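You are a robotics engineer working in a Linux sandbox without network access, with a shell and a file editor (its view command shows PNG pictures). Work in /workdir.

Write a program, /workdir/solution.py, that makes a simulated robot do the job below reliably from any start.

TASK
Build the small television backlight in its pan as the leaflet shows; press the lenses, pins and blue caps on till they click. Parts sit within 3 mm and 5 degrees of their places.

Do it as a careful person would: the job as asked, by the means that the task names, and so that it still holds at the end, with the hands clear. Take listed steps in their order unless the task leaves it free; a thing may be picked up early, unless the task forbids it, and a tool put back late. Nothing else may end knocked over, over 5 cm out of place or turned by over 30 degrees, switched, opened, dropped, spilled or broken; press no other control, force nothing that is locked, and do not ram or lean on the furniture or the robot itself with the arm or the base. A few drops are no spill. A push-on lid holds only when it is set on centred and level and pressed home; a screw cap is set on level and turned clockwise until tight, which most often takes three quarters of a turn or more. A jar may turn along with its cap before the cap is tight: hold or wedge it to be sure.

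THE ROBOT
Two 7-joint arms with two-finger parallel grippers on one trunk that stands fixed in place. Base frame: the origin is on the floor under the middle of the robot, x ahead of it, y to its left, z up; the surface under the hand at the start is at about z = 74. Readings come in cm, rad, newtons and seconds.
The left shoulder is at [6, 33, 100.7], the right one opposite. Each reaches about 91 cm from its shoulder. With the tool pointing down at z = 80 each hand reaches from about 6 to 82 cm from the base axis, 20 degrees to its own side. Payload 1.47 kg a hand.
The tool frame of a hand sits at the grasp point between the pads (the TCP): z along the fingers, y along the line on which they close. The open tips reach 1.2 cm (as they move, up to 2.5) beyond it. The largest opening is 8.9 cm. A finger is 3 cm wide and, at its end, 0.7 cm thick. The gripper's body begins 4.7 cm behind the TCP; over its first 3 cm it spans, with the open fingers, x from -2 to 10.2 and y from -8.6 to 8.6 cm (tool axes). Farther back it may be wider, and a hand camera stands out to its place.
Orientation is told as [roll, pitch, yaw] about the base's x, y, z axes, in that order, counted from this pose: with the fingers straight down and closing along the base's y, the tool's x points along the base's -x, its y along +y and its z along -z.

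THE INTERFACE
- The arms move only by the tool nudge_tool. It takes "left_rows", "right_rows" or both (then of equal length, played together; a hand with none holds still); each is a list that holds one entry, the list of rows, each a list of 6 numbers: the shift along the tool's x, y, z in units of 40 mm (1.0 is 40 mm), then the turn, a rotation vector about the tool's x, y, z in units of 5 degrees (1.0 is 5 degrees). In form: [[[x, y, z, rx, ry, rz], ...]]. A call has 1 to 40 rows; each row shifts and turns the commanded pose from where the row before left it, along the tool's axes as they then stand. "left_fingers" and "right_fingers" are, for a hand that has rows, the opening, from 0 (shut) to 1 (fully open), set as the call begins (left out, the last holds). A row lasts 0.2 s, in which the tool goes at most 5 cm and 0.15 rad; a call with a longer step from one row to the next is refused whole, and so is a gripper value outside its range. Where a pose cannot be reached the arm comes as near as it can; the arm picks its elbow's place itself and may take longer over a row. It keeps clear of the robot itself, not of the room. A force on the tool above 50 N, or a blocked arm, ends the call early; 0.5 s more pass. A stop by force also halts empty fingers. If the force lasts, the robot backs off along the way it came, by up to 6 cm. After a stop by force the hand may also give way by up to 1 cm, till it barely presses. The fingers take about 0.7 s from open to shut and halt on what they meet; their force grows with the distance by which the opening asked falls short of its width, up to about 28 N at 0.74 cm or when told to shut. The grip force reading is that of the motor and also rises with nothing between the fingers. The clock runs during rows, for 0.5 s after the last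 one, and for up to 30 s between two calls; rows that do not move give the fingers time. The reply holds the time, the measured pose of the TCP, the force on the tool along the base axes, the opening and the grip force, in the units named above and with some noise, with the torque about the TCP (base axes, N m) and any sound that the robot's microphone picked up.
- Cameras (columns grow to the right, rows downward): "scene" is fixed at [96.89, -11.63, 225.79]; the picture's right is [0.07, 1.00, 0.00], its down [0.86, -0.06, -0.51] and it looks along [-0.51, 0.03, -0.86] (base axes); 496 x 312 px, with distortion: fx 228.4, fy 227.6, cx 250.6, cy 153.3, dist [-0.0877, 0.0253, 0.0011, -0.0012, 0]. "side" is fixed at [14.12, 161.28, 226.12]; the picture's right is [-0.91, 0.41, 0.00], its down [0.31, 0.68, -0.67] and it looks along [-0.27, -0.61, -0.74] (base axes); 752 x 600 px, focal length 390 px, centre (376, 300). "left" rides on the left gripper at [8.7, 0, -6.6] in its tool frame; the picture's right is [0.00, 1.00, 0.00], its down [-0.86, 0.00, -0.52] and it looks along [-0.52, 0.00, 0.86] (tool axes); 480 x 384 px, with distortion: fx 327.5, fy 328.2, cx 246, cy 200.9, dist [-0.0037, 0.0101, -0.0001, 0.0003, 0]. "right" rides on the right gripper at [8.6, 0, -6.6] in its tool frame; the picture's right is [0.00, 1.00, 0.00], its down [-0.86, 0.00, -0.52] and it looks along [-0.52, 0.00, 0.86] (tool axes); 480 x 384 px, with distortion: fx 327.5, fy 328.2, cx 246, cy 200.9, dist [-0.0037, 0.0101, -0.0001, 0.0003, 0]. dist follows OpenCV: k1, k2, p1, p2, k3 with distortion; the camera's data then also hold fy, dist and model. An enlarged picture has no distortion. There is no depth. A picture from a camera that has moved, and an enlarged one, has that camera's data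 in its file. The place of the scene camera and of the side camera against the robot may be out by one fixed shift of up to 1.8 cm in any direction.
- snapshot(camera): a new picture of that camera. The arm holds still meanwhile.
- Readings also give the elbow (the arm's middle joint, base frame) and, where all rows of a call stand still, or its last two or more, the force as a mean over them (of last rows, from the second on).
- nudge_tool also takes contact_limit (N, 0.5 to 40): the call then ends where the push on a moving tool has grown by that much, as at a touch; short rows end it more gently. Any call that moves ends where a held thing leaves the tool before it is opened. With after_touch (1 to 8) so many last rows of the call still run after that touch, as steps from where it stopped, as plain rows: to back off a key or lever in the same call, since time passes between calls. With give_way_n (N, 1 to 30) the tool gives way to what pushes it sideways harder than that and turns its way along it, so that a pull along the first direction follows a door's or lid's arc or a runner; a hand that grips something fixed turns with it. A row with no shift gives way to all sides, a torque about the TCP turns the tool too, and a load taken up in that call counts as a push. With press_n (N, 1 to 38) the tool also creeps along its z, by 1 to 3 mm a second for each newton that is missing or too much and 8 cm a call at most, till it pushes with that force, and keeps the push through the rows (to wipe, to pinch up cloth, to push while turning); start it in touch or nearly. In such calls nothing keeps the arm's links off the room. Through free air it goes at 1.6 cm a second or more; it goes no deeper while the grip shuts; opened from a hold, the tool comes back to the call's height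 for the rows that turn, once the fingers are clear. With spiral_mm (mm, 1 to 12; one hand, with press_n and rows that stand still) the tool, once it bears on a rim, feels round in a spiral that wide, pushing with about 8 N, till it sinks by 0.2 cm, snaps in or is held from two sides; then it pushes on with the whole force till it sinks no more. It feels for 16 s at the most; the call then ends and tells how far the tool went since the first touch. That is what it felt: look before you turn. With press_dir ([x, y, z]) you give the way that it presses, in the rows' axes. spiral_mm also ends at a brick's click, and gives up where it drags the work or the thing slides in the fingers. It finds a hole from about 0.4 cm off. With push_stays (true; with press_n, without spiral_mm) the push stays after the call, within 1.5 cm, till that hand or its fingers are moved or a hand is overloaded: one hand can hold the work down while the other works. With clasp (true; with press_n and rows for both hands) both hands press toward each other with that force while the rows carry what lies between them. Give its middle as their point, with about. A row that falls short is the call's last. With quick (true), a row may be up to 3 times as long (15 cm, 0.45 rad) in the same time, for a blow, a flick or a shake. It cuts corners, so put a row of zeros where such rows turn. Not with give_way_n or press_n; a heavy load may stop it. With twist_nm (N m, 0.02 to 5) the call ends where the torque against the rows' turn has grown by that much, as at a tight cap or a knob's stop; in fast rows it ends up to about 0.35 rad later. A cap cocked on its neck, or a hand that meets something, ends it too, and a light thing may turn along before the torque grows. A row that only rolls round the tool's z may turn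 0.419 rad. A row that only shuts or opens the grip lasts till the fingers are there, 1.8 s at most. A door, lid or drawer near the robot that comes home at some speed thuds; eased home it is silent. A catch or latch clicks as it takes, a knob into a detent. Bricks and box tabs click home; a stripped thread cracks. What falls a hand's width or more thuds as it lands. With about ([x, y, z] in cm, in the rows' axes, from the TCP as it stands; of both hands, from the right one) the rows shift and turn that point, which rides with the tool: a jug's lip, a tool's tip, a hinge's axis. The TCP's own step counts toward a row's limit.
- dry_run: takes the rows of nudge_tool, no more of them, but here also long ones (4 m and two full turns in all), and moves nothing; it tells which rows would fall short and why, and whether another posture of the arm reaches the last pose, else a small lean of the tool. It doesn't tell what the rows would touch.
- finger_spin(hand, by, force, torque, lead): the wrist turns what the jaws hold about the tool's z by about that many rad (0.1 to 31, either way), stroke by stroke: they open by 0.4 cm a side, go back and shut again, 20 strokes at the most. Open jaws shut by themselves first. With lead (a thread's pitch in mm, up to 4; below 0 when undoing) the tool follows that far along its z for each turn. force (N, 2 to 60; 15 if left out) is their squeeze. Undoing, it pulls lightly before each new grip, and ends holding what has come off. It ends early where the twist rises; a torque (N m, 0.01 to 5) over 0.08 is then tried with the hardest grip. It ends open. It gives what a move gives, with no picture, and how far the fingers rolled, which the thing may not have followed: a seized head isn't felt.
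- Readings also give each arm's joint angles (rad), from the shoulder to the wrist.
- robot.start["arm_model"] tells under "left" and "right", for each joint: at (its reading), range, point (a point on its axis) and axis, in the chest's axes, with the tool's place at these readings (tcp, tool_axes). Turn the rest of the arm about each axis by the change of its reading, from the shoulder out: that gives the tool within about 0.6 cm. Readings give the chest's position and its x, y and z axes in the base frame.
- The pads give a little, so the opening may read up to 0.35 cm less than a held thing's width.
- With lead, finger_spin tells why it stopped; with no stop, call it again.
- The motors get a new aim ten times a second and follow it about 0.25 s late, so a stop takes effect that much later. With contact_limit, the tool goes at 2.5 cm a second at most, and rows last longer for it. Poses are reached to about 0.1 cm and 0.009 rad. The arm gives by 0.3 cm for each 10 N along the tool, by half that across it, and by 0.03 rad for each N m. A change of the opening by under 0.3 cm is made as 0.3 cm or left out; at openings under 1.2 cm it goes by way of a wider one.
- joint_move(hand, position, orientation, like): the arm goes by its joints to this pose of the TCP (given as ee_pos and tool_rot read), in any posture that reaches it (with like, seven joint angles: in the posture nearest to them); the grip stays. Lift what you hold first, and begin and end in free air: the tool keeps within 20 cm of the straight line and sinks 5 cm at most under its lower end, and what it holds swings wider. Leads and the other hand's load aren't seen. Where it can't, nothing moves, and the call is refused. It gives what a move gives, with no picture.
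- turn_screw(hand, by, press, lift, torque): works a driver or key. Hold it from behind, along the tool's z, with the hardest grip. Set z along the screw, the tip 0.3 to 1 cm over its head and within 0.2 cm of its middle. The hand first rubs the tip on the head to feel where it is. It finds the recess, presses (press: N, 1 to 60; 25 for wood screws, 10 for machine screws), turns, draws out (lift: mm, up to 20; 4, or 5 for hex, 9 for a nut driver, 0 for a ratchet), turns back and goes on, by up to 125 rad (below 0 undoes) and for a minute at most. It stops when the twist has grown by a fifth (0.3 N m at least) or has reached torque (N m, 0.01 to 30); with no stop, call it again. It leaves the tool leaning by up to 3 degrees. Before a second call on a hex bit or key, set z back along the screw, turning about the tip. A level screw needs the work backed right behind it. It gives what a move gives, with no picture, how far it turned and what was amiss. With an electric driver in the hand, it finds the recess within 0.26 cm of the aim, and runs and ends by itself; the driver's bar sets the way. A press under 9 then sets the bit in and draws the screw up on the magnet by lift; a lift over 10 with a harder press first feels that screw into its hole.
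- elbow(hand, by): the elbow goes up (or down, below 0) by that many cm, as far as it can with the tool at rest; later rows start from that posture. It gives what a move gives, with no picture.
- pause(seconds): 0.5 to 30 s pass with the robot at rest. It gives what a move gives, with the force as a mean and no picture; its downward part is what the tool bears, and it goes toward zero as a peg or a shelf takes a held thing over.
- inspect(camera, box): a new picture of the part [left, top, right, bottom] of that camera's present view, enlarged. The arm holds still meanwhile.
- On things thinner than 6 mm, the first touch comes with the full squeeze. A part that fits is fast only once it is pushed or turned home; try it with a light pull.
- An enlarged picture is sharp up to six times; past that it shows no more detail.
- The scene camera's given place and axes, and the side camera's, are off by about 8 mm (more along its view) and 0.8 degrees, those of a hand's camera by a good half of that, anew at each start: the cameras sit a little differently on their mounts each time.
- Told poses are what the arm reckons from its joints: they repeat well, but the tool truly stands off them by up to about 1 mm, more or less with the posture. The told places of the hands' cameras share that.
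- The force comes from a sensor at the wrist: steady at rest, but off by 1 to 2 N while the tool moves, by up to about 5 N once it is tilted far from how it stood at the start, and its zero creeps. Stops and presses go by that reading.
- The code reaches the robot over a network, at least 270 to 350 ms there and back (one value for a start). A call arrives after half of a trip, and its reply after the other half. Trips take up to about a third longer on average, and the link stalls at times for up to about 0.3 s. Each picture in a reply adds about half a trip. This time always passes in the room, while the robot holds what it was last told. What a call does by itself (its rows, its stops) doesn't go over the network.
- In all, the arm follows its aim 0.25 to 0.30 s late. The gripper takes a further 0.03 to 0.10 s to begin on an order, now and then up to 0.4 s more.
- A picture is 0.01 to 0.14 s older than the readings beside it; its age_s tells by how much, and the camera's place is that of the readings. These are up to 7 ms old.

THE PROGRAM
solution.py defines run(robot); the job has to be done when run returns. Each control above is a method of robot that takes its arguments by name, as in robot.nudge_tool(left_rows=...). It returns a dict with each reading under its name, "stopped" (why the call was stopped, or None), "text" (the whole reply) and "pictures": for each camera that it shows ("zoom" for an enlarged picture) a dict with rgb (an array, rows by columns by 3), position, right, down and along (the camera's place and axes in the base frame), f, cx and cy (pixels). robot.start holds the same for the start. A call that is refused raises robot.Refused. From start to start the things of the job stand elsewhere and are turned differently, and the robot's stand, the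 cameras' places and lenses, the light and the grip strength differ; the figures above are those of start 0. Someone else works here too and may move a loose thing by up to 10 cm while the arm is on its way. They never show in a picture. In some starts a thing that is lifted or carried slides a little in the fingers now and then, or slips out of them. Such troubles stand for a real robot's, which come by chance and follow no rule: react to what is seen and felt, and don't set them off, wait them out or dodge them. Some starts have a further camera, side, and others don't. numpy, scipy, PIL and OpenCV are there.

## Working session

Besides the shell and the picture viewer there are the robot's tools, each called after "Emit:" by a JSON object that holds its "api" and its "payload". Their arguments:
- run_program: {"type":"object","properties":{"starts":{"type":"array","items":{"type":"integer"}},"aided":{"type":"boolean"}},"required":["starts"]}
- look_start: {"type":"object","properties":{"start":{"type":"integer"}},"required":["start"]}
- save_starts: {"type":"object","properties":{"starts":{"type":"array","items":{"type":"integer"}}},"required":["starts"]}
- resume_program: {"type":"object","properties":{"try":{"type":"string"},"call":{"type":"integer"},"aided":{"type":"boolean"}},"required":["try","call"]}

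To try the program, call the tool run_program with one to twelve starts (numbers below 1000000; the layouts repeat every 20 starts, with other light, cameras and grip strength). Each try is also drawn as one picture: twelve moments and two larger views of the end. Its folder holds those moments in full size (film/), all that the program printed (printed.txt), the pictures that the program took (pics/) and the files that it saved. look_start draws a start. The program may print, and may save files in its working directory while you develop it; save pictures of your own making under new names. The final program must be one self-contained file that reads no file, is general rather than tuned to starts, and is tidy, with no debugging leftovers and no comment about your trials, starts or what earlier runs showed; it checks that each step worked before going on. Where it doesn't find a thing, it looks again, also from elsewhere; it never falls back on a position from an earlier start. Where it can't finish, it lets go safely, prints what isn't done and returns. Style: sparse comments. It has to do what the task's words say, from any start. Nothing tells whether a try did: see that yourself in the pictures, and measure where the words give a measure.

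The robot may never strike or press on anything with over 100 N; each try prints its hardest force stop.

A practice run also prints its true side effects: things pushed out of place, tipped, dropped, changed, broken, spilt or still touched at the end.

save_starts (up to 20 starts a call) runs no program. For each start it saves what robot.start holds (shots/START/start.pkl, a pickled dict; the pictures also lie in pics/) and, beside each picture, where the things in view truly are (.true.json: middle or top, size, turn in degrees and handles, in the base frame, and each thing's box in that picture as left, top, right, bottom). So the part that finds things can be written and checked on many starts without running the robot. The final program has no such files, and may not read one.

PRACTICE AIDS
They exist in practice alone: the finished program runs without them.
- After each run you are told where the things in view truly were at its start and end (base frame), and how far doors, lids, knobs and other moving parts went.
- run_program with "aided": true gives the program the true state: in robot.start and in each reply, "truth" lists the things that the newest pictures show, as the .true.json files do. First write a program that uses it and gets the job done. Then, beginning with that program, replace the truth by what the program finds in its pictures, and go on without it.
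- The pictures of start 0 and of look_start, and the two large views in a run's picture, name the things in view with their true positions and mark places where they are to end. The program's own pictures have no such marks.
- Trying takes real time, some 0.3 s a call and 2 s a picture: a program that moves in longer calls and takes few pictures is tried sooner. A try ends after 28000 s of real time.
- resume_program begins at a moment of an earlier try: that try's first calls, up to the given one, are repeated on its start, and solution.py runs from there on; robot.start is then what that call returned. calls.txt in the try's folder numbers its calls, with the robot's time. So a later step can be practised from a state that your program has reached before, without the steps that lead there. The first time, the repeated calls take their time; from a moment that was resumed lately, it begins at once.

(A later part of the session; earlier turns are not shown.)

```bash
cd /workdir; cat src/22_edges.py src/24_parts.py src/25_heights.py
```

```text
# An edge sample is a row: point, tangent, side (1 where brighter on the left, seen from above;
# -1 where darker; 0 where either) and the way it has to face to be seen.
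def line(a, b, side=1, facing=(0, 0, 0), step=0.3):
    a, b = np.array(a, float), np.array(b, float)
    n = max(2, int(round(norm(b - a) / step)))
    points = a + (b - a) * ((np.arange(n) + 0.5) / n)[:, None]
    return np.hstack([points, np.tile(np.r_[unit(b - a), side, facing], (n, 1))])


def loop(corners, z, side=1, step=0.3):
    pairs = zip(corners, list(corners[1:]) + [corners[0]])
    return np.vstack([line((*a, z), (*b, z), side, step=step) for a, b in pairs])


def oblong(a, b, x=0.0, y=0.0):
    return [(x - a, y - b), (x + a, y - b), (x + a, y + b), (x - a, y + b)]


def ring(x, y, z, r, side=1, n=16):
    a = np.arange(n) * 2 * np.pi / n
    c, s, o = np.cos(a), np.sin(a), np.zeros(n)
    return np.c_[x + r * c, y + r * s, o + z, -s, c, o, o + side, o, o, o]


class Shape:
    def __init__(self, *parts):
        self.rows = np.vstack(parts)

    def edges(self, eye):
        return self.rows[np.sum((eye - self.rows[:, :3]) * self.rows[:, 7:], axis=1) >= 0]


class Trace:
    """The contrast across each edge sample of a shape as seen in one view."""

    def __init__(self, view, rel, shape, reach):
        rows = shape.edges(rel.inv().p)
        q = rel(rows[:, :3])
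        uv = view.pixels(q)
        keep = view.holds(uv, 2) & (q[:, 2] > 2)
        self.view, self.total = view, len(rows)
        self.rows, self.uv, q = rows[keep], uv[keep], q[keep]
        self.count = len(self.rows)
        if not self.count:
            return
        along = unit(view.pixels(q + 0.01 * self.rows[:, 3:6] @ rel.R.T) - self.uv)
        self.normal = np.c_[along[:, 1], -along[:, 0]]
        self.scale = view.f[0] / np.median(q[:, 2])
        self.step = max(0.5, reach * self.scale / 16)
        half = int(max(reach * self.scale, 2.0) / self.step) + 2
        self.offsets = np.arange(-half + 1, half) * self.step
        blur = max(0.7, 0.8 * self.step, view.f[0] / 1300)
        across = np.arange(-half, half + 1)[None, :, None] * self.step * self.normal[:, None]
        profile = sum(view.sample(self.uv[:, None] + across + k * blur * along[:, None], blur)
                      for k in (-1.5, 0, 1.5)) / 3
        slope = (profile[:, 2:] - profile[:, :-2]) * (1.25 * np.hypot(blur, 0.7) / self.step)
        side = self.rows[:, 6:7]
        self.contrast = np.where(side == 0, np.sqrt(np.mean(slope ** 2, axis=2)),
                                 np.maximum(side * (slope @ vec(0.5, 0.35, 0.15)), 0))
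        g = np.pad(self.contrast, ((0, 0), (1, 1)), constant_values=1e3)
        before, here, after = g[:, :-2], g[:, 1:-1], g[:, 2:]
        peak = (here > before) & (here >= after)
        bend = np.where(peak, before - 2 * here + after, -1.0)
        self.at = self.offsets + peak * self.step * 0.5 * (before - after) / bend
        self.strength = peak * here ** 2 / (here ** 2 + 12.0 ** 2) * (here / (here.max(1, keepdims=True) + 1e-6)) ** 0.3

    def shift(self, rel):
        return np.sum((self.view.pixels(rel(self.rows[:, :3])) - self.uv) * self.normal, axis=1)

    def nearest(self, shift, width):
        miss = self.at - shift[:, None]
        pull = self.strength * np.exp(-0.5 * (miss / width) ** 2)
        k = np.arange(self.count), pull.argmax(1)
        return miss[k], pull[k]

    def votes(self, shifts, width):
        near = np.exp(-0.5 * ((self.offsets[:, None] - self.offsets) / width) ** 2)
        field = (self.strength[:, :, None] * near).max(1)
        k = np.round((shifts - self.offsets[0]) / self.step).astype(int)
        inside = (k >= 0) & (k < len(self.offsets))
        return np.sum(inside * field[np.arange(self.count)[:, None], np.clip(k, 0, len(self.offsets) - 1)], axis=0)


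def align(scene, spread, reaches, tries=0):
    """Finds the x that lays the shapes of scene(x), a list of (view, shape-to-camera pose, shape), on their edges."""
    spread = np.array(spread, float)
    free = np.flatnonzero(spread)
    x, cover = np.zeros(len(spread)), np.diag(spread[free] ** 2)
    rng = np.random.default_rng(0)
    for level, reach in enumerate(reaches):
        traces = [Trace(view, rel, shape, reach) for view, rel, shape in scene(x)]
        used = [k for k, t in enumerate(traces) if t.count]
        if not used:
            return x, traces, spread
        nudged = [scene(x + 1e-3 * spread[j] * np.eye(len(x))[j]) for j in free]
        slopes = {k: np.stack([traces[k].shift(s[k][1]) for s in nudged], 1) / (1e-3 * spread[free]) for k in used}
        step, widths = np.zeros(len(free)), (0.5, 0.35, 0.25, 0.25)
        prior = 1 / spread[free] ** 2
        if tries and level < max(1, len(reaches) - 1):
            moves = np.vstack([slopes[k] / (0.6 * reach * traces[k].scale) for k in used])
            scatter = np.linalg.cholesky(np.linalg.inv(moves.T @ moves * len(free) / len(moves) + np.diag(prior)))
            best = step[:, None]
            for shrink in (1.0, 0.5, 0.25):
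                trials = np.hstack([best, np.repeat(best, tries // best.shape[1], 1)])
                trials[:, best.shape[1]:] += shrink * scatter @ rng.normal(size=trials[:, best.shape[1]:].shape)
                votes = sum(traces[k].votes(slopes[k] @ trials, max(1.0, (0.07 + 0.1 * shrink) * reach * traces[k].scale))
                            for k in used)
                best = trials[:, np.argsort(-votes * np.exp(-0.01 * prior @ (x[free, None] + trials) ** 2))[:6]]
            step, widths = best[:, 0], (0.2, 0.15, 0.12)
        for width in widths:
            info = np.diag(prior)
            pull = -info @ (x[free] + step)
            for k in used:
                t, slope = traces[k], slopes[k]
                miss, weight = t.nearest(slope @ step, max(0.8, width * reach * t.scale))
                weight = weight / max(0.7, 0.02 * t.scale, 0.1 * reach * t.scale) ** 2
                info += slope.T @ (slope * weight[:, None])
                pull += slope.T @ (weight * miss)
            cover = np.linalg.inv(info)
            step = step + cover @ pull
        x[free] += step
    error = np.zeros(len(x))
    error[free] = np.sqrt(np.diag(cover))
    return x, [Trace(view, rel, shape, 0.12) for view, rel, shape in scene(x)], error


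def support(traces):
    """The share of the edge samples in view that lie on an edge, and the share that is in view."""
    hits = sum(t.nearest(np.zeros(t.count), max(0.9, 0.035 * t.scale))[1].sum() for t in traces if t.count)
    count = sum(t.count for t in traces)
    return hits / max(count, 1), max([t.count / max(t.total, 1) for t in traces], default=0.0)


def fit(views, shape, pose, spread, reaches=(0.5, 0.2, 0.1), tries=600, axes=Pose()):
    """The pose, told in these axes, near the given one that suits the views; spread is its leeway in cm and degrees."""
    spread = np.r_[spread[:3], np.radians(spread[3:])]
    eyes = [v.pose.inv() @ axes for v in views]
    x, traces, error = align(lambda x: [(v, e @ pose.stepped(x), shape) for v, e in zip(views, eyes)],
                             spread, reaches, tries)
    found = pose.stepped(x)
    found.score, found.seen = support(traces)
    found.error = np.r_[error[:3], np.degrees(error[3:])]
    return found


class Revolved:
    """A round part; its profile lists (radius, height) from the bottom up. Of a clear one only the outline counts."""

    def __init__(self, profile, *marks, clear=False):
        self.r, self.z = np.array(profile, float).T
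        self.steps = np.arange(-2.19 if clear else 0.03, 2.2, 0.06)
        self.rows = np.vstack([ring(0, 0, z, r, 0, max(10, int(56 * r))) for r, z in profile] + list(marks))

    def inside(self, points):
        z = points[..., 2]
        limit = np.interp(z, self.z + 1e-4 * np.arange(len(self.z)), self.r) - 0.012
        return (np.hypot(points[..., 0], points[..., 1]) < limit) & (z > self.z[0] + 0.01) & (z < self.z[-1] - 0.01)

    def edges(self, eye):
        rows = [self.rows[np.sum((eye - self.rows[:, :3]) * self.rows[:, 7:], axis=1) >= 0]]
        for r0, r1, z0, z1 in zip(self.r, self.r[1:], self.z, self.z[1:]):
            if z1 - z0 < 0.14:
                continue
            c = (r0 + (r1 - r0) / (z1 - z0) * (eye[2] - z0)) / (np.hypot(eye[0], eye[1]) + 1e-6)
            for a in np.arctan2(eye[1], eye[0]) + np.arccos(c) * vec(-1, 1) if abs(c) < 1 else ():
                out = vec(np.cos(a), np.sin(a), 0)
                rows.append(line(r0 * out + z0 * UP, r1 * out + z1 * UP, 0, step=0.1))
        rows = np.vstack(rows)
        ahead = rows[:, None, :3] + unit(eye - rows[:, :3])[:, None] * self.steps[:, None]
        return rows[~self.inside(ahead).any(1)]
FLOOR, BED, SOCKET, RIM, POST_TOP = 0.3, 0.55, 0.8, 2.7, 4.7
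BEDS = (-6.4, 0.0, 6.4)
LEDS = [(u, v) for u in BEDS for v in (-2.7, 2.7)]
PEGS = [(u, v) for u in BEDS for v in (-4.5, 4.5)]
SOCKETS = [(-3.2, 0.0), (3.2, 0.0)]
POSTS = [(u, v) for u in (-10.6, 10.6) for v in (-6.6, 6.6)]
STANDS = [(u, v) for u in (-10.0, -6.0, -2.0) for v in (-2.5, 2.5)]


def slab(a, b, z, x=0.0, y=0.0):
    """Points that cover a level oblong."""
    u, v = np.meshgrid(np.linspace(-a, a, int(a / 0.035) + 2), np.linspace(-b, b, int(b / 0.035) + 2))
    return np.c_[u.ravel() + x, v.ravel() + y, np.zeros(u.size) + z]


@functools.lru_cache(None)
def disc(r, z, x=0.0, y=0.0):
    points = slab(r, r, z)
    return points[np.hypot(points[:, 0], points[:, 1]) <= r] + (x, y, 0)


def border(a, b, width, z):
    points = slab(a, b, z)
    return points[(np.abs(points[:, 0]) >= a - width) | (np.abs(points[:, 1]) >= b - width)]


def spun(profile):
    heights = np.arange(profile[0][1], profile[-1][1] + 0.01, 0.06)
    radii = np.interp(heights, [z + 1e-4 * k for k, (_, z) in enumerate(profile)], [r for r, _ in profile])
    return np.vstack([disc(r + 0.02, z) for r, z in zip(radii, heights)])


def seen_from(rows, way):
    rows[:, 7:] = way
    return rows


class Kind:
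    """A kind of thing: its edges, points that cover it, and the height at which it is searched for."""

    def __init__(self, name, shape, solid, level=0.0, period=180):
        self.name, self.shape, self.solid, self.level, self.period = name, shape, np.vstack(solid), level, period
        self.hull = box_points(self.solid.min(0) * vec(1, 1, 0) + min(0, self.solid[:, 2].min()) * UP, self.solid.max(0), 99)
        self.middle = self.hull.mean(0)
        self.round = isinstance(shape, Revolved)
        rows = shape.rows[:, :3]
        self.underside = rows if self.round else np.vstack([rows, self.solid[::max(7, len(self.solid) // 300)]]) * vec(1, 1, 0)


def round_kind(name, profile, *marks, clear=False):
    return Kind(name, Revolved(profile, *marks, clear=clear), [spun(profile)], profile[-1][1] / 2)


def reflector_solid():
    points = slab(9.87, 5.87, 0)
    inside = np.minimum(9.87 - np.abs(points[:, 0]), 5.87 - np.abs(points[:, 1]))
    points[:, 2] = np.clip(2.0 - 2.05 * inside, 0.1, 1.78)
    return points


def diffuser_outline():
    half = [(-10.3, -7.12), (10.3, -7.12), (10.3, -6.3), (11.12, -6.3), (11.12, -1.22), (13.32, -1.22),
            (13.32, 1.22), (11.12, 1.22), (11.12, 6.3), (10.3, 6.3)]
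    return half + [(-x, -y) for x, y in half]


RIM_EDGES = np.vstack([loop(oblong(11.27, 7.27), RIM - 0.01), loop(oblong(10.01, 6.01), RIM - 0.01, -1)])
BED_EDGES = np.vstack([loop(oblong(0.51, 5.0, u), BED - 0.01) for u in BEDS]
                      + [ring(u, v, SOCKET, 0.21, -1, 8) for u, v in SOCKETS])
PAN = Kind("pan", Shape(RIM_EDGES, BED_EDGES),
           [slab(10, 6, FLOOR), border(11.3, 7.3, 1.3, RIM)] + [slab(0.5, 5.0, BED, u) for u in BEDS]
           + [disc(0.6, SOCKET, *p) for p in SOCKETS] + [disc(0.18, 1.1, *p) for p in PEGS]
           + [disc(0.27, POST_TOP, *p) for p in POSTS], RIM)
STRIP = Kind("strip", Shape(loop(oblong(5.096, 0.896), 0.16, step=0.25),
                            *[ring(u, 0, 0.16, 0.23, -1, 8) for u in (-4.5, 4.5)],
                            *[ring(u, 0, 0.17, 0.21, 0, 8) for u in (-1.2, 1.2)],
                            *[ring(u, 0, 0.2, 0.245, 0, 8) for u in (-2.7, 2.7)]),
             [slab(5.1, 0.9, 0.16), disc(0.25, 0.3, -2.7), disc(0.25, 0.3, 2.7)], 0.8)
REFLECTOR = Kind("reflector", Shape(loop(oblong(9.87, 5.87), 1.77),
                                    *[ring(u, v, 0.11, 1.01, 0, 20) for u, v in LEDS],
                                    *[ring(u, v, 0.11, 0.35, -1, 8) for u, v in PEGS],
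                                    *[ring(u, v, 0.11, 0.31, -1, 8) for u, v in SOCKETS]),
                 [reflector_solid()], 1.77)
DIFFUSER = Kind("diffuser", Shape(loop(diffuser_outline(), 0.15, step=0.25)),
                [slab(11.1, 6.3, 0.2), slab(10.3, 7.1, 0.2), slab(13.3, 1.2, 0.2)], 2.15)
BLOCK = Kind("block under the diffuser", DIFFUSER.shape, [slab(9.5, 5.5, 0.0)])
FRAME = Kind("frame", Shape(loop(oblong(11.4, 7.4), 0.87, 0), loop(oblong(9.8, 5.8), 0.87, 0),
                            *[ring(u, v, 0.88, 0.3, -1, 10) for u, v in POSTS]), [border(11.4, 7.4, 1.6, 0.9)], 0.87)
BOARD = Kind("peg board", Shape(loop(oblong(12.46, 4.97), 0.78), *[ring(2.0, v, 1.1, 0.65, -1, 12) for v in (-2.5, 2.5)],
                                *[ring(u, v, 0.96, 0.2, -1, 5) for u in (6.0, 10.0) for v in (-2.5, 2.5)]),
             [slab(12.5, 5, 0.8)] + [disc(0.65, 1.4, *p) for p in STANDS + [(2.0, -2.5), (2.0, 2.5)]]
             + [disc(0.2, 1.5, u, v) for u in (6.0, 10.0) for v in (-2.5, 2.5)], 0.8, 360)
REST = Kind("strip rest", Shape(loop(oblong(7.96, 4.96), 0.72), *[loop(oblong(7.46, 0.36, 0, v), 1.52) for v in (-4.0, 4.0)]),
            [slab(8, 5, 0.8)] + [slab(7.5, 0.37, 1.6, 0, v) for v in (-4.0, 4.0)], 0.8)
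LENS = round_kind("lens", [(0.88, 0.0), (0.88, 0.6), (0.72, 0.79)], clear=True)
PIN = round_kind("pin", [(0.096, -0.48), (0.2, -0.33), (0.2, 0.0), (0.7, 0.0), (0.7, 0.13), (0.42, 0.13),
                         (0.42, 1.07), (0.39, 1.07), (0.07, 1.72)])
CAP = round_kind("cap", [(0.65, 0.0), (0.65, 1.19)], seen_from(ring(0, 0, 0, 0.39, 0, 20), -UP))
AREA = (vec(30.0, -82.0), vec(100.0, 56.0))
CELL = 0.1


def grid(step, z):
    x, y = np.meshgrid(*[a + step * np.arange(round((b - a) / step)) for a, b in zip(*AREA)], indexing="ij")
    return np.stack([x, y, np.full_like(x, z)], -1)


def cells(points):
    last = np.round((AREA[1] - AREA[0]) / CELL) - 1
    k = np.clip(np.round((np.asarray(points)[..., :2] - AREA[0]) / CELL), 0, last).astype(int)
    return k[..., 0], k[..., 1]


def swell(field, radius):
    return cv2.dilate(field, cv2.getStructuringElement(cv2.MORPH_ELLIPSE, (2 * int(round(radius / CELL)) + 1,) * 2))


class Thing:
    def __init__(self, kind, pose):
        self.kind, self.pose = kind, pose
        self.seat = None
        self.views, self.missed, self.tries = [], [], 0

    @property
    def middle(self):
        return self.pose(self.kind.middle)


class Heights:
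    """How high things stand over each spot of the bench."""

    def __init__(self, ground, things):
        self.z = ground.copy()
        for thing in things:
            points = thing.pose(thing.kind.solid)
            tops = np.maximum(points[:, 2], ground[cells(points)] + 0.08)
            np.maximum.at(self.z, cells(points), tops.astype(np.float32))
        self.close, self.wide = swell(self.z, 0.1), swell(self.z, 0.7)

    def at(self, points):
        return self.z[cells(points)]

    def gap(self, points, wide=False):
        return float(np.min(points[:, 2] - (self.wide if wide else self.close)[cells(points)]))

    def shade(self, view, table):
        """The pixels of a view that show something standing on the bench."""
        h, w = view.rgb.shape[:2]
        rays = view.rays(np.stack(np.meshgrid(np.arange(0.5, w, 2), np.arange(0.5, h, 2)), -1))
        mask = np.zeros(rays.shape[:2], bool)
        for z in table + vec(0.04, 0.7, 1.2, 1.7, 2.15, 2.65, 3.7, 4.6):
            mask |= self.close[cells(view.pose.p + rays * (z - view.pose.p[2]) / np.minimum(rays[..., 2:], -1e-3))] >= z
        return cv2.resize(cv2.dilate(mask.astype(np.uint8), np.ones((2, 2), np.uint8)), (w, h)) > 0
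```

```bash
cd /workdir; cat src/26_survey.py src/28_bench.py
```

```text
def plan_views(views, step, z, blur=0.0):
    """Each view laid flat at height z: its colours, where it has any, and where it looks the most steeply."""
    points = grid(step, z)
    layers, slants = [], []
    for view in views:
        uv = view.project(points)
        valid = view.holds(uv, 1) & ((points - view.pose.p) @ view.pose.axis > 5)
        valid = cv2.erode(valid.astype(np.uint8), np.ones((5, 5), np.uint8)) > 0
        layers.append((view.sample(uv, blur), valid))
        slants.append(np.where(valid, np.linalg.norm((points - view.pose.p)[..., :2], axis=-1), 1e3))
    steepest = np.argmin(slants, axis=0)
    return [(image, valid, valid & (steepest == k)) for k, (image, valid) in enumerate(layers)]


def peaks(score, radius, count, floor):
    score = score.astype(np.float32)
    top = (score >= cv2.dilate(score, np.ones((2 * radius + 1,) * 2, np.uint8))) & (score > floor)
    return sorted(map(tuple, np.argwhere(top)), key=lambda k: -score[k])[:count]


def outlines(views, kind, table, count, step=0.2):
    """Places and turns at which the kind's outline shows best."""
    z = table + kind.level
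    slope = np.zeros(grid(step, z).shape[:2] + (2,), np.float32)
    for image, _, mine in plan_views(views, step, z, 0.8):
        grey = image @ np.float32([0.5, 0.35, 0.15])
        slope[mine] = np.stack([cv2.Sobel(grey, cv2.CV_32F, *d, scale=0.25) for d in ((0, 1), (1, 0))], -1)[mine]
    slope /= np.sqrt(np.sum(slope ** 2, -1, keepdims=True) + 8.0 ** 2)
    ways = [np.maximum(slope @ np.float32([np.cos(a), np.sin(a)]), 0) ** 4 for a in np.arange(24) * np.pi / 12]
    ways += [np.maximum(ways[k], ways[(k + 12) % 24]) for k in range(24)]
    pad, (nx, ny) = int(16 / step), slope.shape[:2]
    ways = [np.pad(cv2.blur(cv2.dilate(w, np.ones((3, 3), np.uint8)), (3, 3)), pad) for w in ways]
    rows = kind.shape.edges(1e3 * UP)
    rows = rows[::max(1, len(rows) // 90)]
    best, turns = np.zeros((nx, ny), np.float32), np.zeros((nx, ny))
    for yaw in np.arange(0, kind.period, 3.0):
        cells = np.round(rows[:, :3] @ rot_z(yaw).T / step).astype(int) + pad
        bins = np.round((np.degrees(np.arctan2(rows[:, 4], rows[:, 3])) + yaw + np.where(rows[:, 6] < 0, -90, 90)) / 15)
        score = np.zeros((nx, ny), np.float32)
        for (i, j, _), k in zip(cells, bins.astype(int) % 24 + 24 * (rows[:, 6] == 0)):
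            score += ways[k][i:i + nx, j:j + ny]
        turns[score > best] = yaw
        best = np.maximum(best, score)
    return [lying(*(AREA[0] + step * np.array(k)), table, turns[k]) for k in peaks(best / len(rows), 4, count, 0.2)]


def showing(views, kind, pose, count=4):
    """The views that show the most of a thing, the nearest first."""
    corners = pose(np.vstack([kind.hull, kind.middle]))
    shares = [np.mean(v.holds(v.project(corners))) for v in views]
    order = sorted(range(len(views)), key=lambda k: norm(views[k].pose.p - pose.p) - 20 * shares[k])
    return [views[k] for k in order if shares[k] > 0.3][:count]


def find_large(views, kind, table, taken=()):
    """The best fit of a large kind, away from the places that others have taken."""
    found = []
    for guess in [g for g in outlines(views, kind, table, 16) if all(norm(flat(g.p - p)) > 6 for p in taken)][:6]:
        for base in (2.0, 0.0) if kind is DIFFUSER else (0.0,):
            near = showing(views, kind, guess.shifted(base * UP))
            if near:
                p = near[0].at_height(near[0].project(guess.p + kind.level * UP), table + kind.level - (kind is DIFFUSER) * (2 - base))
                found.append(fit(near, kind.shape, Pose(flat(p) + (table + base) * UP, guess.R),
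                                 (0.5, 0.5, 0.1, 0.4, 0.4, 2.5), (0.9, 0.35, 0.15)))
    return sorted([pose for pose in found if pose.score > 0.5 and pose.seen > 0.4], key=lambda pose: -pose.score)[:1]


YELLOW, BLUE, WHITE = vec(0.5, 0.5, -1.0), vec(-1.0, 0.0, 1.0), vec(0.55, 0.0, 0.45)


def spots(view, hue, radius, z, floor, spare=0, skip=None):
    """Pixels that stand out in this hue against a ring round them, of which so many twelfths may be alike."""
    scale = view.f[0] / norm(view.at_height(view.c, z) - view.pose.p)
    shrink = min(1.0, 10.0 / (radius * scale))
    image = cv2.resize(view.rgb, None, fx=shrink, fy=shrink, interpolation=cv2.INTER_AREA)
    r = radius * scale * shrink
    field = cv2.GaussianBlur(np.log(image.astype(np.float32) + 10) @ np.float32(hue), (0, 0), 0.12 * r)
    pad, (h, w) = int(r) + 1, field.shape
    if skip is not None and not skip.all():
        skip = cv2.resize(skip.astype(np.uint8), (w, h)) > 0
        field[skip] = np.median(field[~skip])
    wide = np.pad(field, pad, mode="edge")
    offsets = [np.round(pad + r * vec(np.cos(a), np.sin(a))).astype(int) for a in np.arange(12) * np.pi / 6]
    excess = field - np.sort([wide[i:i + h, j:j + w] for i, j in offsets], axis=0)[-1 - spare]
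    score = cv2.GaussianBlur(np.maximum(excess, 0), (0, 0), 0.15 * r)
    found = [((vec(j, i) + 0.5) / shrink - 0.5, float(score[i, j])) for i, j in peaks(score, int(0.4 * r), 60, floor)]
    return [(uv, strength) for uv, strength in found if view.holds(uv, 2)]


def tint(views, points, hue):
    """The mean hue at each of the points, over the views that show it."""
    total, count = 0, 0
    for view in views:
        uv = view.project(points)
        total = total + np.log(view.sample(uv[None], 0.5)[0] + 10) @ hue * view.holds(uv)
        count = count + view.holds(uv)
    return np.where(count > 0, total / np.maximum(count, 1), np.nan)


def lit(views, pose):
    """How many of a strip's two LEDs stand out in yellow."""
    yellow = tint(views, pose([(u + d, 0, 0.25) for u in (-2.7, 2.7) for d in (0, -0.7, 0.7)]), YELLOW).reshape(2, 3)
    return int(np.sum(yellow[:, 0] - np.fmax(yellow[:, 1], yellow[:, 2]) > 0.2))


def led_pairs(views, table):
    guesses = []
    for view in views:
        leds = [(view.at_height(uv, table + 1.0), s) for uv, s in spots(view, YELLOW, 0.55, table + 1.0, 0.15, 1)]
        for k, (a, first) in enumerate(leds):
            for b, second in leds[:k]:
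                if 4.2 < norm(b - a) < 6.2:
                    guess = Pose((a + b) / 2, rot_z(heading(b - a)))
                    guess.score, guess.view = min(first, second), view
                    guesses.append(guess)
    return distinct(guesses, 0.6, 8)


def find_strips(views, table):
    guesses = led_pairs(views, table)
    for guess in outlines(views, STRIP, table, 12):
        guess = guess.shifted(STRIP.level * UP)
        guesses += [guess] if showing(views, STRIP, guess) else []
    found = []
    for guess in guesses:
        near = showing(views, STRIP, guess, 3) or [guess.view]
        source, fits = getattr(guess, "view", near[0]), []
        for z in (0.0, 0.7, 1.5):
            p = source.at_height(source.project(guess.p), table + z + 0.2) - 0.2 * UP
            pose = fit(near, STRIP.shape, Pose(p, guess.R), (0.3, 0.3, 0.4, 10, 10, 3), (0.7, 0.35, 0.2, 0.12))
            pose.lit = lit(near, pose)
            if pose.lit and pose.p[2] > table - 0.4 and pose.score > 0.7 - 0.2 * pose.lit:
                pose.score += 0.3 * (pose.lit - 2)
                fits.append(pose)
        found += fits
    sure = distinct([pose for pose in found if pose.lit == 2], 1.0, 15)
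    return distinct(sure + [p for p in found if all(norm(flat(p.p - q.p)) > 2.2 for q in sure)], 1.0, 15)


def find_covered_strips(views, table, heights):
    """Strips of which only a part shows between other things."""
    open_views = [copy.copy(view) for view in views]
    for view in open_views:
        view.hidden = view.hidden | heights.shade(view, table)
    found = []
    for guess in outlines(views, STRIP, table, 60):
        near = showing(open_views, STRIP, guess, 3)
        if near and np.mean(heights.at(guess(STRIP.solid)) > table + 0.05) < 0.75:
            pose = fit(near, STRIP.shape, guess, (0.5, 0.5, 0.05, 1, 1, 3), (0.9, 0.35, 0.15))
            middle, sides = [tint(near, pose([(u, v, 0.16) for u in np.arange(-5, 5, 0.3) for v in across]), WHITE)
                             for across in ((-0.55, 0.55), (-1.3, 1.3))]
            if pose.score > 0.55 and np.sum(middle - sides > 0.25) > max(12, 0.8 * np.sum(np.isfinite(middle - sides))):
                found.append(pose)
    return distinct(found, 2.0)


def distinct(poses, apart, turned=180):
    kept = []
    for pose in sorted(poses, key=lambda p: -p.score):
        if all(norm(flat(pose.p - q.p)) > apart or abs(wrap(pose.yaw - q.yaw, 180)) > turned for q in kept):
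            kept.append(pose)
    return kept


def bare_bench(views, table):
    """Where some view shows the bench's own colour, which has less red than anything that stands on it."""
    bare = np.zeros(grid(2 * CELL, table).shape[:2], bool)
    for image, valid, _ in plan_views(views, 2 * CELL, table, 1.0):
        red = np.log((image[..., 0] + 10) / (image[..., 1] + 10))
        if valid.any():
            bare |= valid & (red < np.percentile(red[valid], 15) + 0.11) & (image[..., 1] > 35)
    return cv2.resize(bare.astype(np.uint8), None, fx=2, fy=2, interpolation=cv2.INTER_NEAREST)


def stances(kind):
    """Turns from which to start the fit of a round part."""
    leans = (0, 40, 75, 106, 180) if kind is PIN else (0, 90, 180)
    return [rot_z(az) @ rot_y(lean) for lean in leans for az in (range(0, 360, 30) if lean % 180 else (0,))]


def resting(kind, rot, point, z):
    """The pose with the part's middle over the point and its lowest spot at height z."""
    r, h = kind.shape.r, kind.shape.z
    low = np.min(h * rot[2, 2] - r * np.sqrt(max(0.0, 1 - rot[2, 2] ** 2)))
    return Pose(vec(*(point - rot @ kind.middle)[:2], z - low), rot)


def silhouette(view, kind, pose):
    mask = np.zeros(view.rgb.shape[:2], np.uint8)
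    rings = [view.project(pose(ring(0, 0, z, r)[:, :3])) for r, z in zip(kind.shape.r, kind.shape.z)]
    for a, b in zip(rings, rings[1:]):
        cv2.fillConvexPoly(mask, cv2.convexHull(np.round(np.clip(8 * np.vstack([a, b]), -3e4, 3e4)).astype(np.int32)), 1, shift=3)
    return mask


def overlap(views, kind, pose):
    """How well the part's silhouette matches a patch of its own colour."""
    shares = []
    for view in views:
        inside = silhouette(view, kind, pose)
        reach = int(0.4 * view.f[0] / norm(pose.p - view.pose.p)) + 1
        about = cv2.dilate(inside, np.ones((2 * reach + 1,) * 2, np.uint8)) > view.hidden
        inside, values = inside[about] > 0, np.log(view.rgb[about] + 10.0) @ (BLUE if kind is CAP else WHITE)
        if inside.sum() > 20 and (~inside).sum() > 20:
            own, other = np.percentile(values[inside], 60), np.median(values[~inside])
            patch = values > other + max(0.4 * (own - other), 0.08)
            shares.append(np.sum(patch & inside) / np.sum(patch | inside))
    return float(np.mean(shares)) if shares else 0.0


def fit_round(views, kind, point, base, known=None):
    """The best pose of a round part that the first view shows at this point, resting at about this height."""
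    uv, fits = views[0].project(point), []
    for rot in stances(kind):
        pose = resting(kind, rot, point, base)
        pose = resting(kind, rot, views[0].at_height(uv, pose(kind.middle)[2]), base)
        lean = 0.5 if kind is not PIN and abs(rot[2, 2]) > 0.9 else 8.0
        fits.append(fit(views[:2], kind.shape, pose, (0.2, 0.2, 0.1, lean, lean, 10), (0.45, 0.2), 120))
    fits = sorted(fits, key=lambda f: -f.score)[:5] + ([] if known is None else [known])
    fits = [fit(views, kind.shape, f, (0.1, 0.1, 0.1, 3, 3, 5), (0.2, 0.1), 120) for f in fits]
    for pose in fits:
        pose.score = np.sqrt(pose.score * overlap(views, kind, pose))
    return max(fits, key=lambda f: f.score)


def round_guesses(views, kind, heights, table, shaded):
    """Spots that have a round kind's size and hue, the clearest first; shaded leaves out what is known."""
    guesses = []
    hue, radius = (BLUE, 1.15) if kind is CAP else (WHITE, 1.5)
    for view in views:
        skip = (view.hidden > 0) | (shaded and heights.shade(view, table))
        for uv, strength in spots(view, hue, radius, table + 0.6, 0.14, 3, skip):
            ray = view.at_height(np.tile(uv, (40, 1)), table + 0.6 + np.linspace(3.9, 0, 40)[:, None])
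            hit = np.r_[ray[:-1, 2] - 0.6 <= heights.at(ray[:-1]), True]
            guess = Pose(ray[-1 if shaded else np.argmax(hit)])
            guess.score, guess.view = strength, view
            guesses.append(guess)
    return distinct(guesses, 0.8)


def find_on_stands(views, board):
    """The lenses that sit on their stands on the peg board."""
    found = []
    for u, v in STANDS + [(2.0, -2.5), (2.0, 2.5)]:
        guess = Pose(board((u, v, 1.4)))
        near = showing(views, LENS, guess, 3)
        pose = fit(near, LENS.shape, guess, (0.2, 0.2, 0.05, 0, 0, 0), (0.35, 0.15)) if near else None
        if pose and overlap(near, LENS, pose) > 0.5:
            found.append(pose)
    return found
COUNTS = {PAN: 1, BOARD: 1, REST: 1, DIFFUSER: 1, FRAME: 1, REFLECTOR: 1, STRIP: 3, LENS: 6, PIN: 2, CAP: 4}


class Bench:
    """What is known of the work top and of the things on it."""

    def __init__(self, table):
        self.table = table
        self.things, self.ruled_out = [], []
        self.bare = np.zeros(grid(CELL, 0).shape[:2], np.uint8)
        self.trodden = self.bare.copy()
        self.level = np.full(self.bare.shape, table, np.float32)
        self.ground = self.level

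    def all(self, kind):
        return [t for t in self.things if t.kind is kind]

    def loose(self, kind):
        return [t for t in self.all(kind) if t.seat is None]

    def missing(self, kind):
        return COUNTS[kind] - len(self.all(kind))

    @property
    def pan(self):
        return self.all(PAN)[0]

    def move_pan(self, pose):
        self.pan.pose = pose
        for thing in self.things:
            if thing.seat is not None:
                thing.pose = pose @ thing.seat

    def heights(self, *without):
        return Heights(self.ground, [t for t in self.things if t not in without])

    def chart(self, views):
        """Takes whatever is neither bare bench nor a known thing, and lies behind the front edge, as an obstacle."""
        self.bare |= bare_bench(views, self.table)
        self.trodden |= swell((Heights(self.level, self.things).z > self.table).astype(np.uint8), 1.2)
        known = self.bare | self.trodden
        strange = (1 - known) & np.maximum.accumulate(known, axis=0)
        strange = swell(1 - swell(1 - strange, 1.3), 1.3)
        depth = cv2.distanceTransform(strange, cv2.DIST_L2, 3) * CELL
        self.ground = self.level + strange * np.minimum(1.5 + 2.5 * depth, 12.0)

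    def add(self, kind, poses):
        for pose in sorted(poses, key=lambda p: -p.score):
            thing = Thing(kind, pose)
            others = [t.middle for t in self.things if t.kind is kind or t.kind.round and kind.round]
            others += [p for k, p in self.ruled_out if k is kind]
            if self.missing(kind) > 0 and all(norm(flat(thing.middle - p)) > 0.9 for p in others):
                self.things.append(thing)
                if kind is DIFFUSER and pose.p[2] > self.table + 1 and not self.all(BLOCK):
                    self.things.append(Thing(BLOCK, pose))

    def find(self, views, kind, thorough=False):
        """Adds the things of a kind that the views show; thorough also looks on and under other things."""
        if self.missing(kind) <= 0:
            return
        if kind.round:
            if kind is LENS and self.all(BOARD):
                self.add(kind, find_on_stands(views, self.all(BOARD)[0].pose))
            for shaded in (True, False)[:1 + thorough]:
                if self.missing(kind) > 0:
                    self.add(kind, self.find_round(views, kind, shaded))
        elif kind is STRIP:
            self.add(kind, find_strips(views, self.table))
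            if self.missing(kind) > 0:
                self.add(kind, find_covered_strips(views, self.table, self.heights()))
        else:
            taken = [t.pose.p for t in self.things if COUNTS.get(t.kind) == 1 and not (thorough and t.kind is PAN)]
            self.add(kind, find_large(views, kind, self.table, [] if thorough else taken))

    def find_round(self, views, kind, shaded):
        heights, found = Heights(self.level, self.things), []
        placed = [t.middle for t in self.things if t.kind.round and (t.kind is kind or t.kind is not LENS or t.seat is None)]
        known, strange = self.bare | self.trodden, self.ground > self.level
        guesses = []
        for guess in round_guesses(views, kind, heights, self.table, shaded):
            about = cells(guess(ring(0, 0, 0, 1.6)[:, :3]))
            if known[about].mean() > 0.4 and strange[about].mean() < 0.2 and all(norm(flat(guess.p - p)) > 0.9 for p in placed):
                guesses.append(guess)
        for guess in guesses[:10 if shaded else 30]:
            near = [guess.view] + [v for v in showing(views, kind, guess, 3) if v is not guess.view][:2]
            pose = fit_round(near, kind, guess.p, guess.p[2] - 0.6)
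            if pose.score > 0.55:
                found.append(pose)
        return found
```

```bash
cd /workdir; cat src/34_grasps.py src/40_moves.py
```

```text
class Grasp:
    """A way to hold a thing: the tool's pose in the thing's axes, the opening on it and the opening before."""

    def __init__(self, cost, pose, width, spare=0.7, give=0.0, use="fit"):
        self.cost, self.pose, self.width, self.wide, self.give, self.use = cost, pose, width, width + spare, give, use


def pinch(rot, grip, avoid, margin=0.1):
    """The tool pose with these axes, and a width's tip reach less, whose pads best cover grip and keep off avoid."""
    middle = grip.mean(0)
    grip, avoid = (grip - middle) @ rot, (avoid - middle) @ rot
    x = np.arange(-3.0, 3.0, 0.04)[:, None]
    tip = np.where(np.abs(avoid[:, 0] - x) < 1.5 + margin, avoid[:, 2] - margin, 9.0).min(1)
    tip = np.minimum(tip, grip[:, 2].max() + 0.7)
    depth = np.minimum(1.5 - np.abs(grip[:, 0] - x), tip[:, None] - grip[:, 2])
    cover = np.clip(depth, -0.05, 0.4).mean(1)
    k = np.argmax(cover - 0.002 * np.abs(x[:, 0]))
    return Pose(middle + rot @ vec(x[k, 0], 0, tip[k]), rot), cover[k]


def behind_tips(pose, width):
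    return pose.shifted(-tip_at(width) * pose.axis)


def by_corner(point, rot, tilt, width):
    """The tool pose that has the lowest corner of the fingertips at the point."""
    return Pose(point - rot @ vec(-1.5 * np.sign(tilt), 0, tip_at(width)), rot)


def strip_grasps():
    for end, tilt, skew, roll, u in itertools.product((0, 180), (25, 15, 35, 45, 54, -15, -28), (0, -13, 13, -26, 26),
                                                      (0, -13, 13, -26, 26), np.arange(-4.2, 4.9, 1.0)):
        point = rot_z(end) @ vec(u, 0, -0.2 - 0.9 * np.sin(np.radians(abs(roll))))
        cost = abs(tilt - 25) / 20 + abs(skew) / 6 + abs(roll) / 5 + ((u + 2.2) / 2.0) ** 2 * (1 if u < -2 else 0.5)
        width = 1.8 / np.cos(np.radians(skew)) + 1.5 * np.sin(np.radians(abs(skew)))
        for spare in (0.9, 0.45):
            yield Grasp(cost + 0.6 / spare, by_corner(point, aim(end + skew, tilt, roll), tilt, 1.8), 1.8,
                        width - 1.8 + spare, 0.33, "shift" if roll else "fit")


def frame_grasps():
    places = [(u, -6.6, 0) for u in (0, -2.5, 2.5, -5, 5, -7, 7)] + [(10.6, v, 90) for v in (0, -2.5, 2.5)]
    for half, (u, v, way), end, tilt, roll in itertools.product((0, 180), places, (0, 180), (0, 15, 30, 42), (0, -12, 12)):
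        cost = tilt / 25 + abs(roll) / 3 + (np.hypot(u, v) - 6.6) / 3
        pose = by_corner(vec(u, v, 0.2), aim(way + end, tilt, roll), tilt, 1.6)
        yield Grasp(cost, lying(0, 0, 0, half) @ pose, 1.6, 1.2, 0.1)


def diffuser_grasps():
    tab = np.array([(u, 0, 0.1) for u in np.arange(11.7, 13.3, 0.2)])
    avoid = np.array([(11.5, 0, z) for z in np.arange(-2, 0.3, 0.1)] + [(u, 0, -1.2) for u in np.arange(8, 18, 0.1)])
    for half, end, tilt, roll in itertools.product((0, 180), (0, 180), (0, 15, 30, 42), (0, -10, 10, -20, 20)):
        pose = pinch(aim(end, tilt, roll), tab, avoid)[0]
        yield Grasp(tilt / 25 + abs(roll) / 3 + end / 180, lying(0, 0, 0, half) @ behind_tips(pose, 2.4), 2.4, 1.2)
    for half, end, tilt, skew in itertools.product((0, 180), (0, 180), (30, 45), (-30, -15, 15, 30)):
        pose = by_corner(vec(12.6, 0, -0.5), aim(end + skew, tilt), tilt, 2.4)
        yield Grasp(abs(skew) / 5, lying(0, 0, 0, half) @ pose, 2.4, 1.6, use="shift")


def reflector_grasps():
    places = [(u, -5.85, 0) for u in (0, -2, 2, -4, 4, -6, 6)] + [(9.85, v, 90) for v in (0, -2, 2)]
    for half, (u, v, way), end, tilt in itertools.product((0, 180), places, (0, 180), (0, 15, 30, 42)):
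        wall = Pose((u, v, 1.78), rot_z(way) @ rot_x(26))
        pose = wall @ by_corner(vec(0, 0, -0.7 - tilt / 60), aim(end, tilt), tilt, 0.5)
        yield Grasp(tilt / 12 + (np.hypot(u, v) - 5.85) / 3, lying(0, 0, 0, half) @ pose, 0.1, 1.3)


# For each round kind: the stretches (from, to, radius) by which it can be gripped, the best first, and the
# height that the pads must stay above when it goes in.
WAISTS = {LENS: ([(0.1, 0.58, 0.88)], 0.02), CAP: ([(0.15, 1.15, 0.65)], 0.15),
          PIN: ([(0.4, 1.05, 0.42), (0.02, 0.11, 0.7), (-0.35, -0.1, 0.2)], 0.13)}
# The leans at which it rests, each with the leans from which it settles there.
RESTS = {LENS: [(0, 0, 35), (90, 75, 105), (180, 140, 180)], CAP: [(0, 0, 33), (90, 60, 122), (180, 147, 180)],
         PIN: [(38.5, 32, 46), (106, 62, 150), (180, 151, 180)]}
STROKE = 66


def ground_line(kind, rot, down):
    """Points along the plane on which the turned part would stand if this way were down."""
    reach = np.max(kind.solid[::7] @ rot.T @ down)
    return reach * down + np.outer(np.arange(-5, 5, 0.05), np.cross(EY, down))


@functools.lru_cache(None)
def round_pinch(kind, lean, tilt, skew, waist, use):
    """A tool pose in the axes of a part that leans toward the camera's side, and how well the pads cover it."""
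    low, high, radius = WAISTS[kind][0][waist]
    rot, tool = rot_z(skew) @ rot_y(lean), aim(0, tilt)
    points = kind.solid[np.hypot(kind.solid[:, 0], kind.solid[:, 1]) > radius + 0.1] @ rot.T
    avoid = [points[np.abs(points[:, 1]) > radius - 0.05], ground_line(kind, rot, -UP)]
    if use == "fit":
        avoid.append(rot @ (WAISTS[kind][1] * UP) + np.outer(np.arange(-5, 5, 0.05), rot[:, 0]))
    elif use == "turn":
        avoid.append(ground_line(kind, rot, rot_y(STROKE - tilt) @ -UP))
    pose, cover = pinch(tool, np.outer(np.linspace(low, high, 7), rot[:, 2]), np.vstack(avoid))
    return Pose(rot=rot.T) @ behind_tips(pose, 2 * radius), cover


def round_grasps(kind, pose):
    lean = round(angle(pose.axis, UP))
    level = min(lean, 180 - lean) < 12
    lean = 180 * (lean > 90) if level else lean
    turns = [(az, 1) for az in range(0, 360, 12)] if level else [(heading(pose.axis), 1), (heading(pose.axis), -1)]
    for (az, side), tilt, skew, waist in itertools.product(turns, (25, 15, 35, 45, 54, 7, 0, -7), (0,) if level else (0, -15, 15, -30, 30),
                                                           range(len(WAISTS[kind][0]))):
        stance = rot_z(az) @ rot_y(lean) @ rot_z(90 - 90 * side)
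        use, cost = "shift", abs(tilt - 25) / 25
        if waist == 0 and not skew and -8 <= tilt + side * lean <= 50:
            use, cost = "fit", abs(tilt - 25) / 40 + abs(tilt + side * lean - 25) / 25
        elif side > 0 and abs(skew) < 20 and (waist == 0 or lean > 150):
            ends = [rest for rest, _, high in RESTS[kind] if lean - (STROKE - tilt) <= high and rest < lean - 25]
            use, cost = ("turn", abs(tilt) / 25) if ends else (use, cost)
        tool, cover = round_pinch(kind, side * lean, tilt, skew, waist, use)
        if cover > 0.08:
            width = 2 * WAISTS[kind][0][waist][2]
            for spare, roll in ((1.0, 0), (0.5, 0)) + (((1.0, -14), (1.0, 14)) if use == "shift" else ()):
                rolled = tool @ Pose((0, 0, 2.5), rot_x(roll)) @ Pose((0, 0, -2.5))
                yield Grasp(cost + 6 * (0.4 - cover) + abs(skew) / 8 + abs(roll) / 5 + waist + 0.7 / spare,
                            Pose(rot=pose.R.T @ stance) @ rolled, width, spare + abs(skew) / 25, 0.2, use)


@functools.lru_cache(None)
def fixed_grasps(kind):
    return list({STRIP: strip_grasps, FRAME: frame_grasps, DIFFUSER: diffuser_grasps, REFLECTOR: reflector_grasps}[kind]())


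def stack(poses):
    return np.array([p.p for p in poses]), np.array([p.R for p in poses])


# For each kind: its seats in the pan, how far above its seat it first meets anything, how far above it may
# be let go, and how far the fingers open to let go.
SEATS = {STRIP: ([lying(u, 0, BED, 90) for u in BEDS], 0.6, 0.1, 0.8),
         LENS: ([lying(u, v, BED + 0.16) for u, v in LEDS], 0.2, 0.1, 0.8),
         REFLECTOR: ([lying(0, 0, BED + 0.16)], 1.9, 1.8, 0.9),
         PIN: ([lying(u, v, SOCKET + 0.01) for u, v in SOCKETS], 0.55, 0.1, 0.8),
         DIFFUSER: ([lying(0, 0, RIM)], POST_TOP - RIM, 0.1, 0.8),
         FRAME: ([lying(0, 0, RIM + 0.2)], POST_TOP - RIM - 0.2, 0.2, 0.8),
         CAP: ([lying(u, v, RIM + 1.1) for u, v in POSTS], POST_TOP - RIM - 1.1, 0.1, 0.8)}


def plan_seat(arm, heights, pan, kind, hold, width, seats):
    """The easiest (cost, seat, turn about it) for a part that sits at hold in the tool's axes, or None."""
    turns = range(0, 360, 12) if kind.round else (0, 180)
    options = [(seat, yaw) for seat in seats for yaw in turns]
    back = hold.inv()
    p, rot = stack([pan @ seat @ lying(0, 0, 0, yaw) for seat, yaw in options])
    p, rot = p + rot @ back.p, rot @ back.R
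    costs = arm.strain(p, rot) + np.where((rot[:, 2, 2] < -0.55) & (rot[:, 2, 0] > -0.5), 0, np.inf)
    for k in np.argsort(costs)[:40]:
        if np.isfinite(costs[k]):
            gap = arm.clearance(heights, Pose(p[k], rot[k]), width, width + SEATS[kind][3])
            if gap > -SEATS[kind][2]:
                return costs[k] - 2 * min(gap, 0), *options[k]
    return None


def plan_pick(arms, bench, thing, seats, present=None):
    """The easiest (cost, arm, grasp) for the thing, or None; present is an (arm, grasp) to keep near to."""
    kind, heights = thing.kind, bench.heights(thing)
    grasps = list(round_grasps(kind, thing.pose)) if kind.round else fixed_grasps(kind)
    if not grasps:
        return None
    p, rot = stack([g.pose for g in grasps])
    p, rot = thing.pose(p), thing.pose.R @ rot
    detour = {"fit": 0.0, "turn": 8.0, "shift": 16.0}
    own = np.array([g.cost + detour[g.use] for g in grasps])
    own[(rot[:, 2, 2] > -0.55) | (rot[:, 2, 0] < -0.4)] = np.inf
    unlike = lambda tool: np.linalg.norm(p - tool.p, axis=1) + 3 * np.linalg.norm(rot - tool.R, axis=(1, 2))
    for tool in thing.missed:
        own += 5 * np.exp(-unlike(tool) / 2.5)
    best, onward = None, {}
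    for arm in arms:
        costs = own + arm.strain(p, rot)
        if present:
            costs += 0.3 * np.minimum(unlike(present[1]), 4) if arm is present[0] else 1.5
        for k in np.argsort(costs)[:2500]:
            if costs[k] >= (best[0] if best else np.inf):
                break
            grasp, tool = grasps[k], Pose(p[k], rot[k])
            gap = arm.clearance(heights, tool, grasp.width, grasp.wide)
            if gap < -grasp.give:
                continue
            cost = costs[k] - 6 * min(gap, 0)
            if grasp.use == "fit":
                key = (arm.side, *np.round(rot[k, 2], 2)) if kind.round else (arm.side, *np.round(grasp.pose.p, 2))
                if key not in onward:
                    onward[key] = plan_seat(arm, heights, bench.pan.pose, kind, grasp.pose.inv(), grasp.width, seats)
                cost += onward[key][0] if onward[key] else detour["shift"]
            if not best or cost < best[0]:
                best = cost, arm, grasp
    return best


def plan_rest(arm, helper, bench, thing):
    """The tool pose at which to set down what the arm holds, so that it lies handy for the helper."""
    kind, hold, heights = thing.kind, arm.hold, bench.heights(thing)
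    free = (bench.bare > 0) & (heights.z < bench.table + 0.01)
    room = cv2.distanceTransform(free.astype(np.uint8), cv2.DIST_L2, 5) * CELL
    spots = grid(1.5, 0.0).reshape(-1, 3)
    spots = spots[(room[cells(spots)] > 2.0) & (np.linalg.norm(spots - flat(helper.shoulder), axis=1) < 70)]
    _, tilt, roll = attitude(arm.goal.R)
    stances = [(0.0, tilt, roll)]
    if arm.grasp.use == "turn":
        lean = lambda t: angle(aim(0, t) @ hold.axis, UP)
        stances = [(0.1 * abs(lean(t) - rest), t, 0) for t in range(30, STROKE + 5, 3) for rest, low, high in RESTS[kind]
                   if low <= lean(t) <= high and rest < lean(tilt) - 25] + [(20.0, tilt, roll)]
    rots = [(cost, aim(az, t, r)) for cost, t, r in stances for az in range(0, 360, 15)]
    p, rot, costs = [], [], []
    for cost, r in rots:
        part = Pose(r @ hold.p, r @ hold.R)
        points = part(kind.solid[::len(kind.solid) // 40 + 1]) - flat(part(kind.middle))
        away = np.degrees(np.arctan2(*(spots - helper.shoulder)[:, 1::-1].T))
        own = cost + 0.25 * np.maximum(np.linalg.norm(spots - flat(helper.shoulder), axis=1) - 57, 0)
        own += 0.02 * np.linalg.norm(spots - flat(arm.goal.p), axis=1)
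        least = room[cells(spots[:, None] + points)].min(1)
        own += np.where(least > 0.4, 0.8 * np.maximum(3.5 - least, 0) ** 2, np.inf)
        if kind.round and 20 < angle(part.axis, UP) < 160:
            own += 0.06 * np.maximum(np.abs(wrap(heading(part.axis) - away)) - 80, 0)
        p.append(spots - flat(part(kind.middle)) + (bench.table - part(kind.underside)[:, 2].min()) * UP)
        rot.append(np.broadcast_to(r, (len(spots), 3, 3)))
        costs.append(own)
    p, rot, costs = np.vstack(p), np.vstack(rot), np.concatenate(costs)
    costs += arm.strain(p, rot)
    for k in np.argsort(costs)[:3000]:
        if np.isfinite(costs[k]) and arm.clearance(heights, Pose(p[k], rot[k]), arm.width, arm.width + 1.2) > -0.3:
            return Pose(p[k], rot[k])
    return thing.pose @ hold.inv()
class Setback(Exception):
    """A step didn't work; the part is taken up afresh."""


SWEEPS = [[(76, 30), (50, 30), (50, 6), (76, 6), (76, -12), (50, -12), (50, -34), (76, -34), (76, -56), (50, -56)],
          [(82, 42), (62, 42), (44, 42), (44, 18), (63, 18), (84, 18), (83, -3), (63, -3), (44, -3), (44, -24),
           (63, -24), (84, -24), (84, -45), (63, -45), (44, -45), (55, -66), (76, -66)]]


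class Crew:
    """The two arms over the bench: getting about and looking."""

    def __init__(self, robot):
        self.robot = robot
        self.arms = [Arm(robot, "left"), Arm(robot, "right")]
        self.bench = Bench(74.0)
        self.busy = None

    def nearest(self, point):
        return min(self.arms, key=lambda arm: norm(flat(point - arm.shoulder)))

    def rest_pose(self, arm):
        return Pose((44, 47 * arm.sign, self.bench.table + 24), aim(0, 25))

    def park(self):
        arm, self.busy = self.busy, None
        if arm:
            self.travel(arm, self.rest_pose(arm))
            self.busy = None

    def travel(self, arm, goal, width=None):
        """Takes the hand and its load up, across and down, clear of everything."""
        if self.busy is not arm:
            self.park()
        self.busy = arm
        heights = self.bench.heights(arm.load)
        wide = max(arm.width, width or 0)
        gaps = []
        for pose in [arm.goal] + arm.path(arm.goal, goal, 2.0):
            near, far = hand_points(round(wide, 1), round(wide, 1))
            gaps += [heights.gap(pose(near[::3]), True), heights.gap(pose(far), True)]
            if arm.load:
                gaps.append(heights.gap((pose @ arm.hold)(arm.load.kind.underside), True))
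        lift = max(0.0, 1.6 - min(gaps)) * UP
        if wide > arm.width + 3 and gaps[0] < 4:
            arm.move(arm.goal.shifted(lift + 2 * UP), step=2.0)
        rise = arm.path(arm.goal, arm.goal.shifted(lift), 1.5) + [arm.goal.shifted(lift)] if lift[2] > 0.2 else []
        arm.play(rise + arm.path(arm.goal.shifted(lift), goal.shifted(lift), 3.0 if arm.load else 4.5), width=width)
        if not arm.is_at(goal.shifted(lift)):
            self.recover(arm, goal)
        if arm.goal.p[2] > goal.p[2] + 0.01:
            arm.move(goal, step=1.5)
        arm.check_load()

    def recover(self, arm, goal):
        arm.check_load()
        high = lambda pose: pose.shifted(max(0.0, self.bench.table + 19 - pose.p[2]) * UP)
        arm.move(high(arm.at), step=2.0)
        for target in (high(goal), self.rest_pose(arm)):
            try:
                arm.unwind(target)
                break
            except self.robot.Refused:
                continue
        arm.move(goal.shifted(max(0.0, self.bench.table + 12 - goal.p[2]) * UP), step=3.0)
        if not arm.is_at(arm.wanted):
            raise Setback("the arm can't get there")

    def overview(self, places):
        """A view from above of each place."""
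        views = {arm: [] for arm in self.arms}
        for x, y in places:
            point = vec(x, y, self.bench.table)
            arm = self.nearest(point)
            tries = [arm.facing(point, az, tilt, 32) for az, tilt in ((0, 31), (arm.bearing(point), 38), (arm.bearing(point), 50))]
            pose = next((p for p, cost in zip(tries, arm.strain(*stack(tries))) if cost < 1.5), tries[-1])
            try:
                self.travel(arm, pose, OPEN)
            except Setback:
                pass
            views[arm].append(arm.picture())
        for arm, own in views.items():
            if own and not arm.calibrated:
                arm.calibrate(own[:4])
        return [view for own in views.values() for view in own]

    def survey(self):
        for arm in self.arms:
            arm.unwind(self.rest_pose(arm))
        bench, views = self.bench, []
        for sweep in SWEEPS:
            views += self.overview(sweep)
            for kind in COUNTS:
                if kind is LENS:
                    bench.chart(views)
                bench.find(views, kind)
            if not any(bench.missing(kind) for kind in (PAN, STRIP, REFLECTOR, DIFFUSER, FRAME)):
                break
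        bench.chart(views)

    def search(self, kind, about=None):
        """Looks for parts of this kind, first about a point and then all over the bench."""
        bench, views, known = self.bench, [], len(self.bench.all(kind))
        nearby = [] if about is None else [[(np.clip(about[0] + dx, 44, 84), about[1] + dy) for dx, dy in ((-5, 6), (5, 0), (-5, -6))]]
        for sweep in nearby + SWEEPS:
            fresh = self.overview(sweep)
            views = fresh if len(views) < 5 else views + fresh
            bench.chart(fresh)
            bench.find(views, kind, True)
            if len(bench.all(kind)) > known:
                return
```

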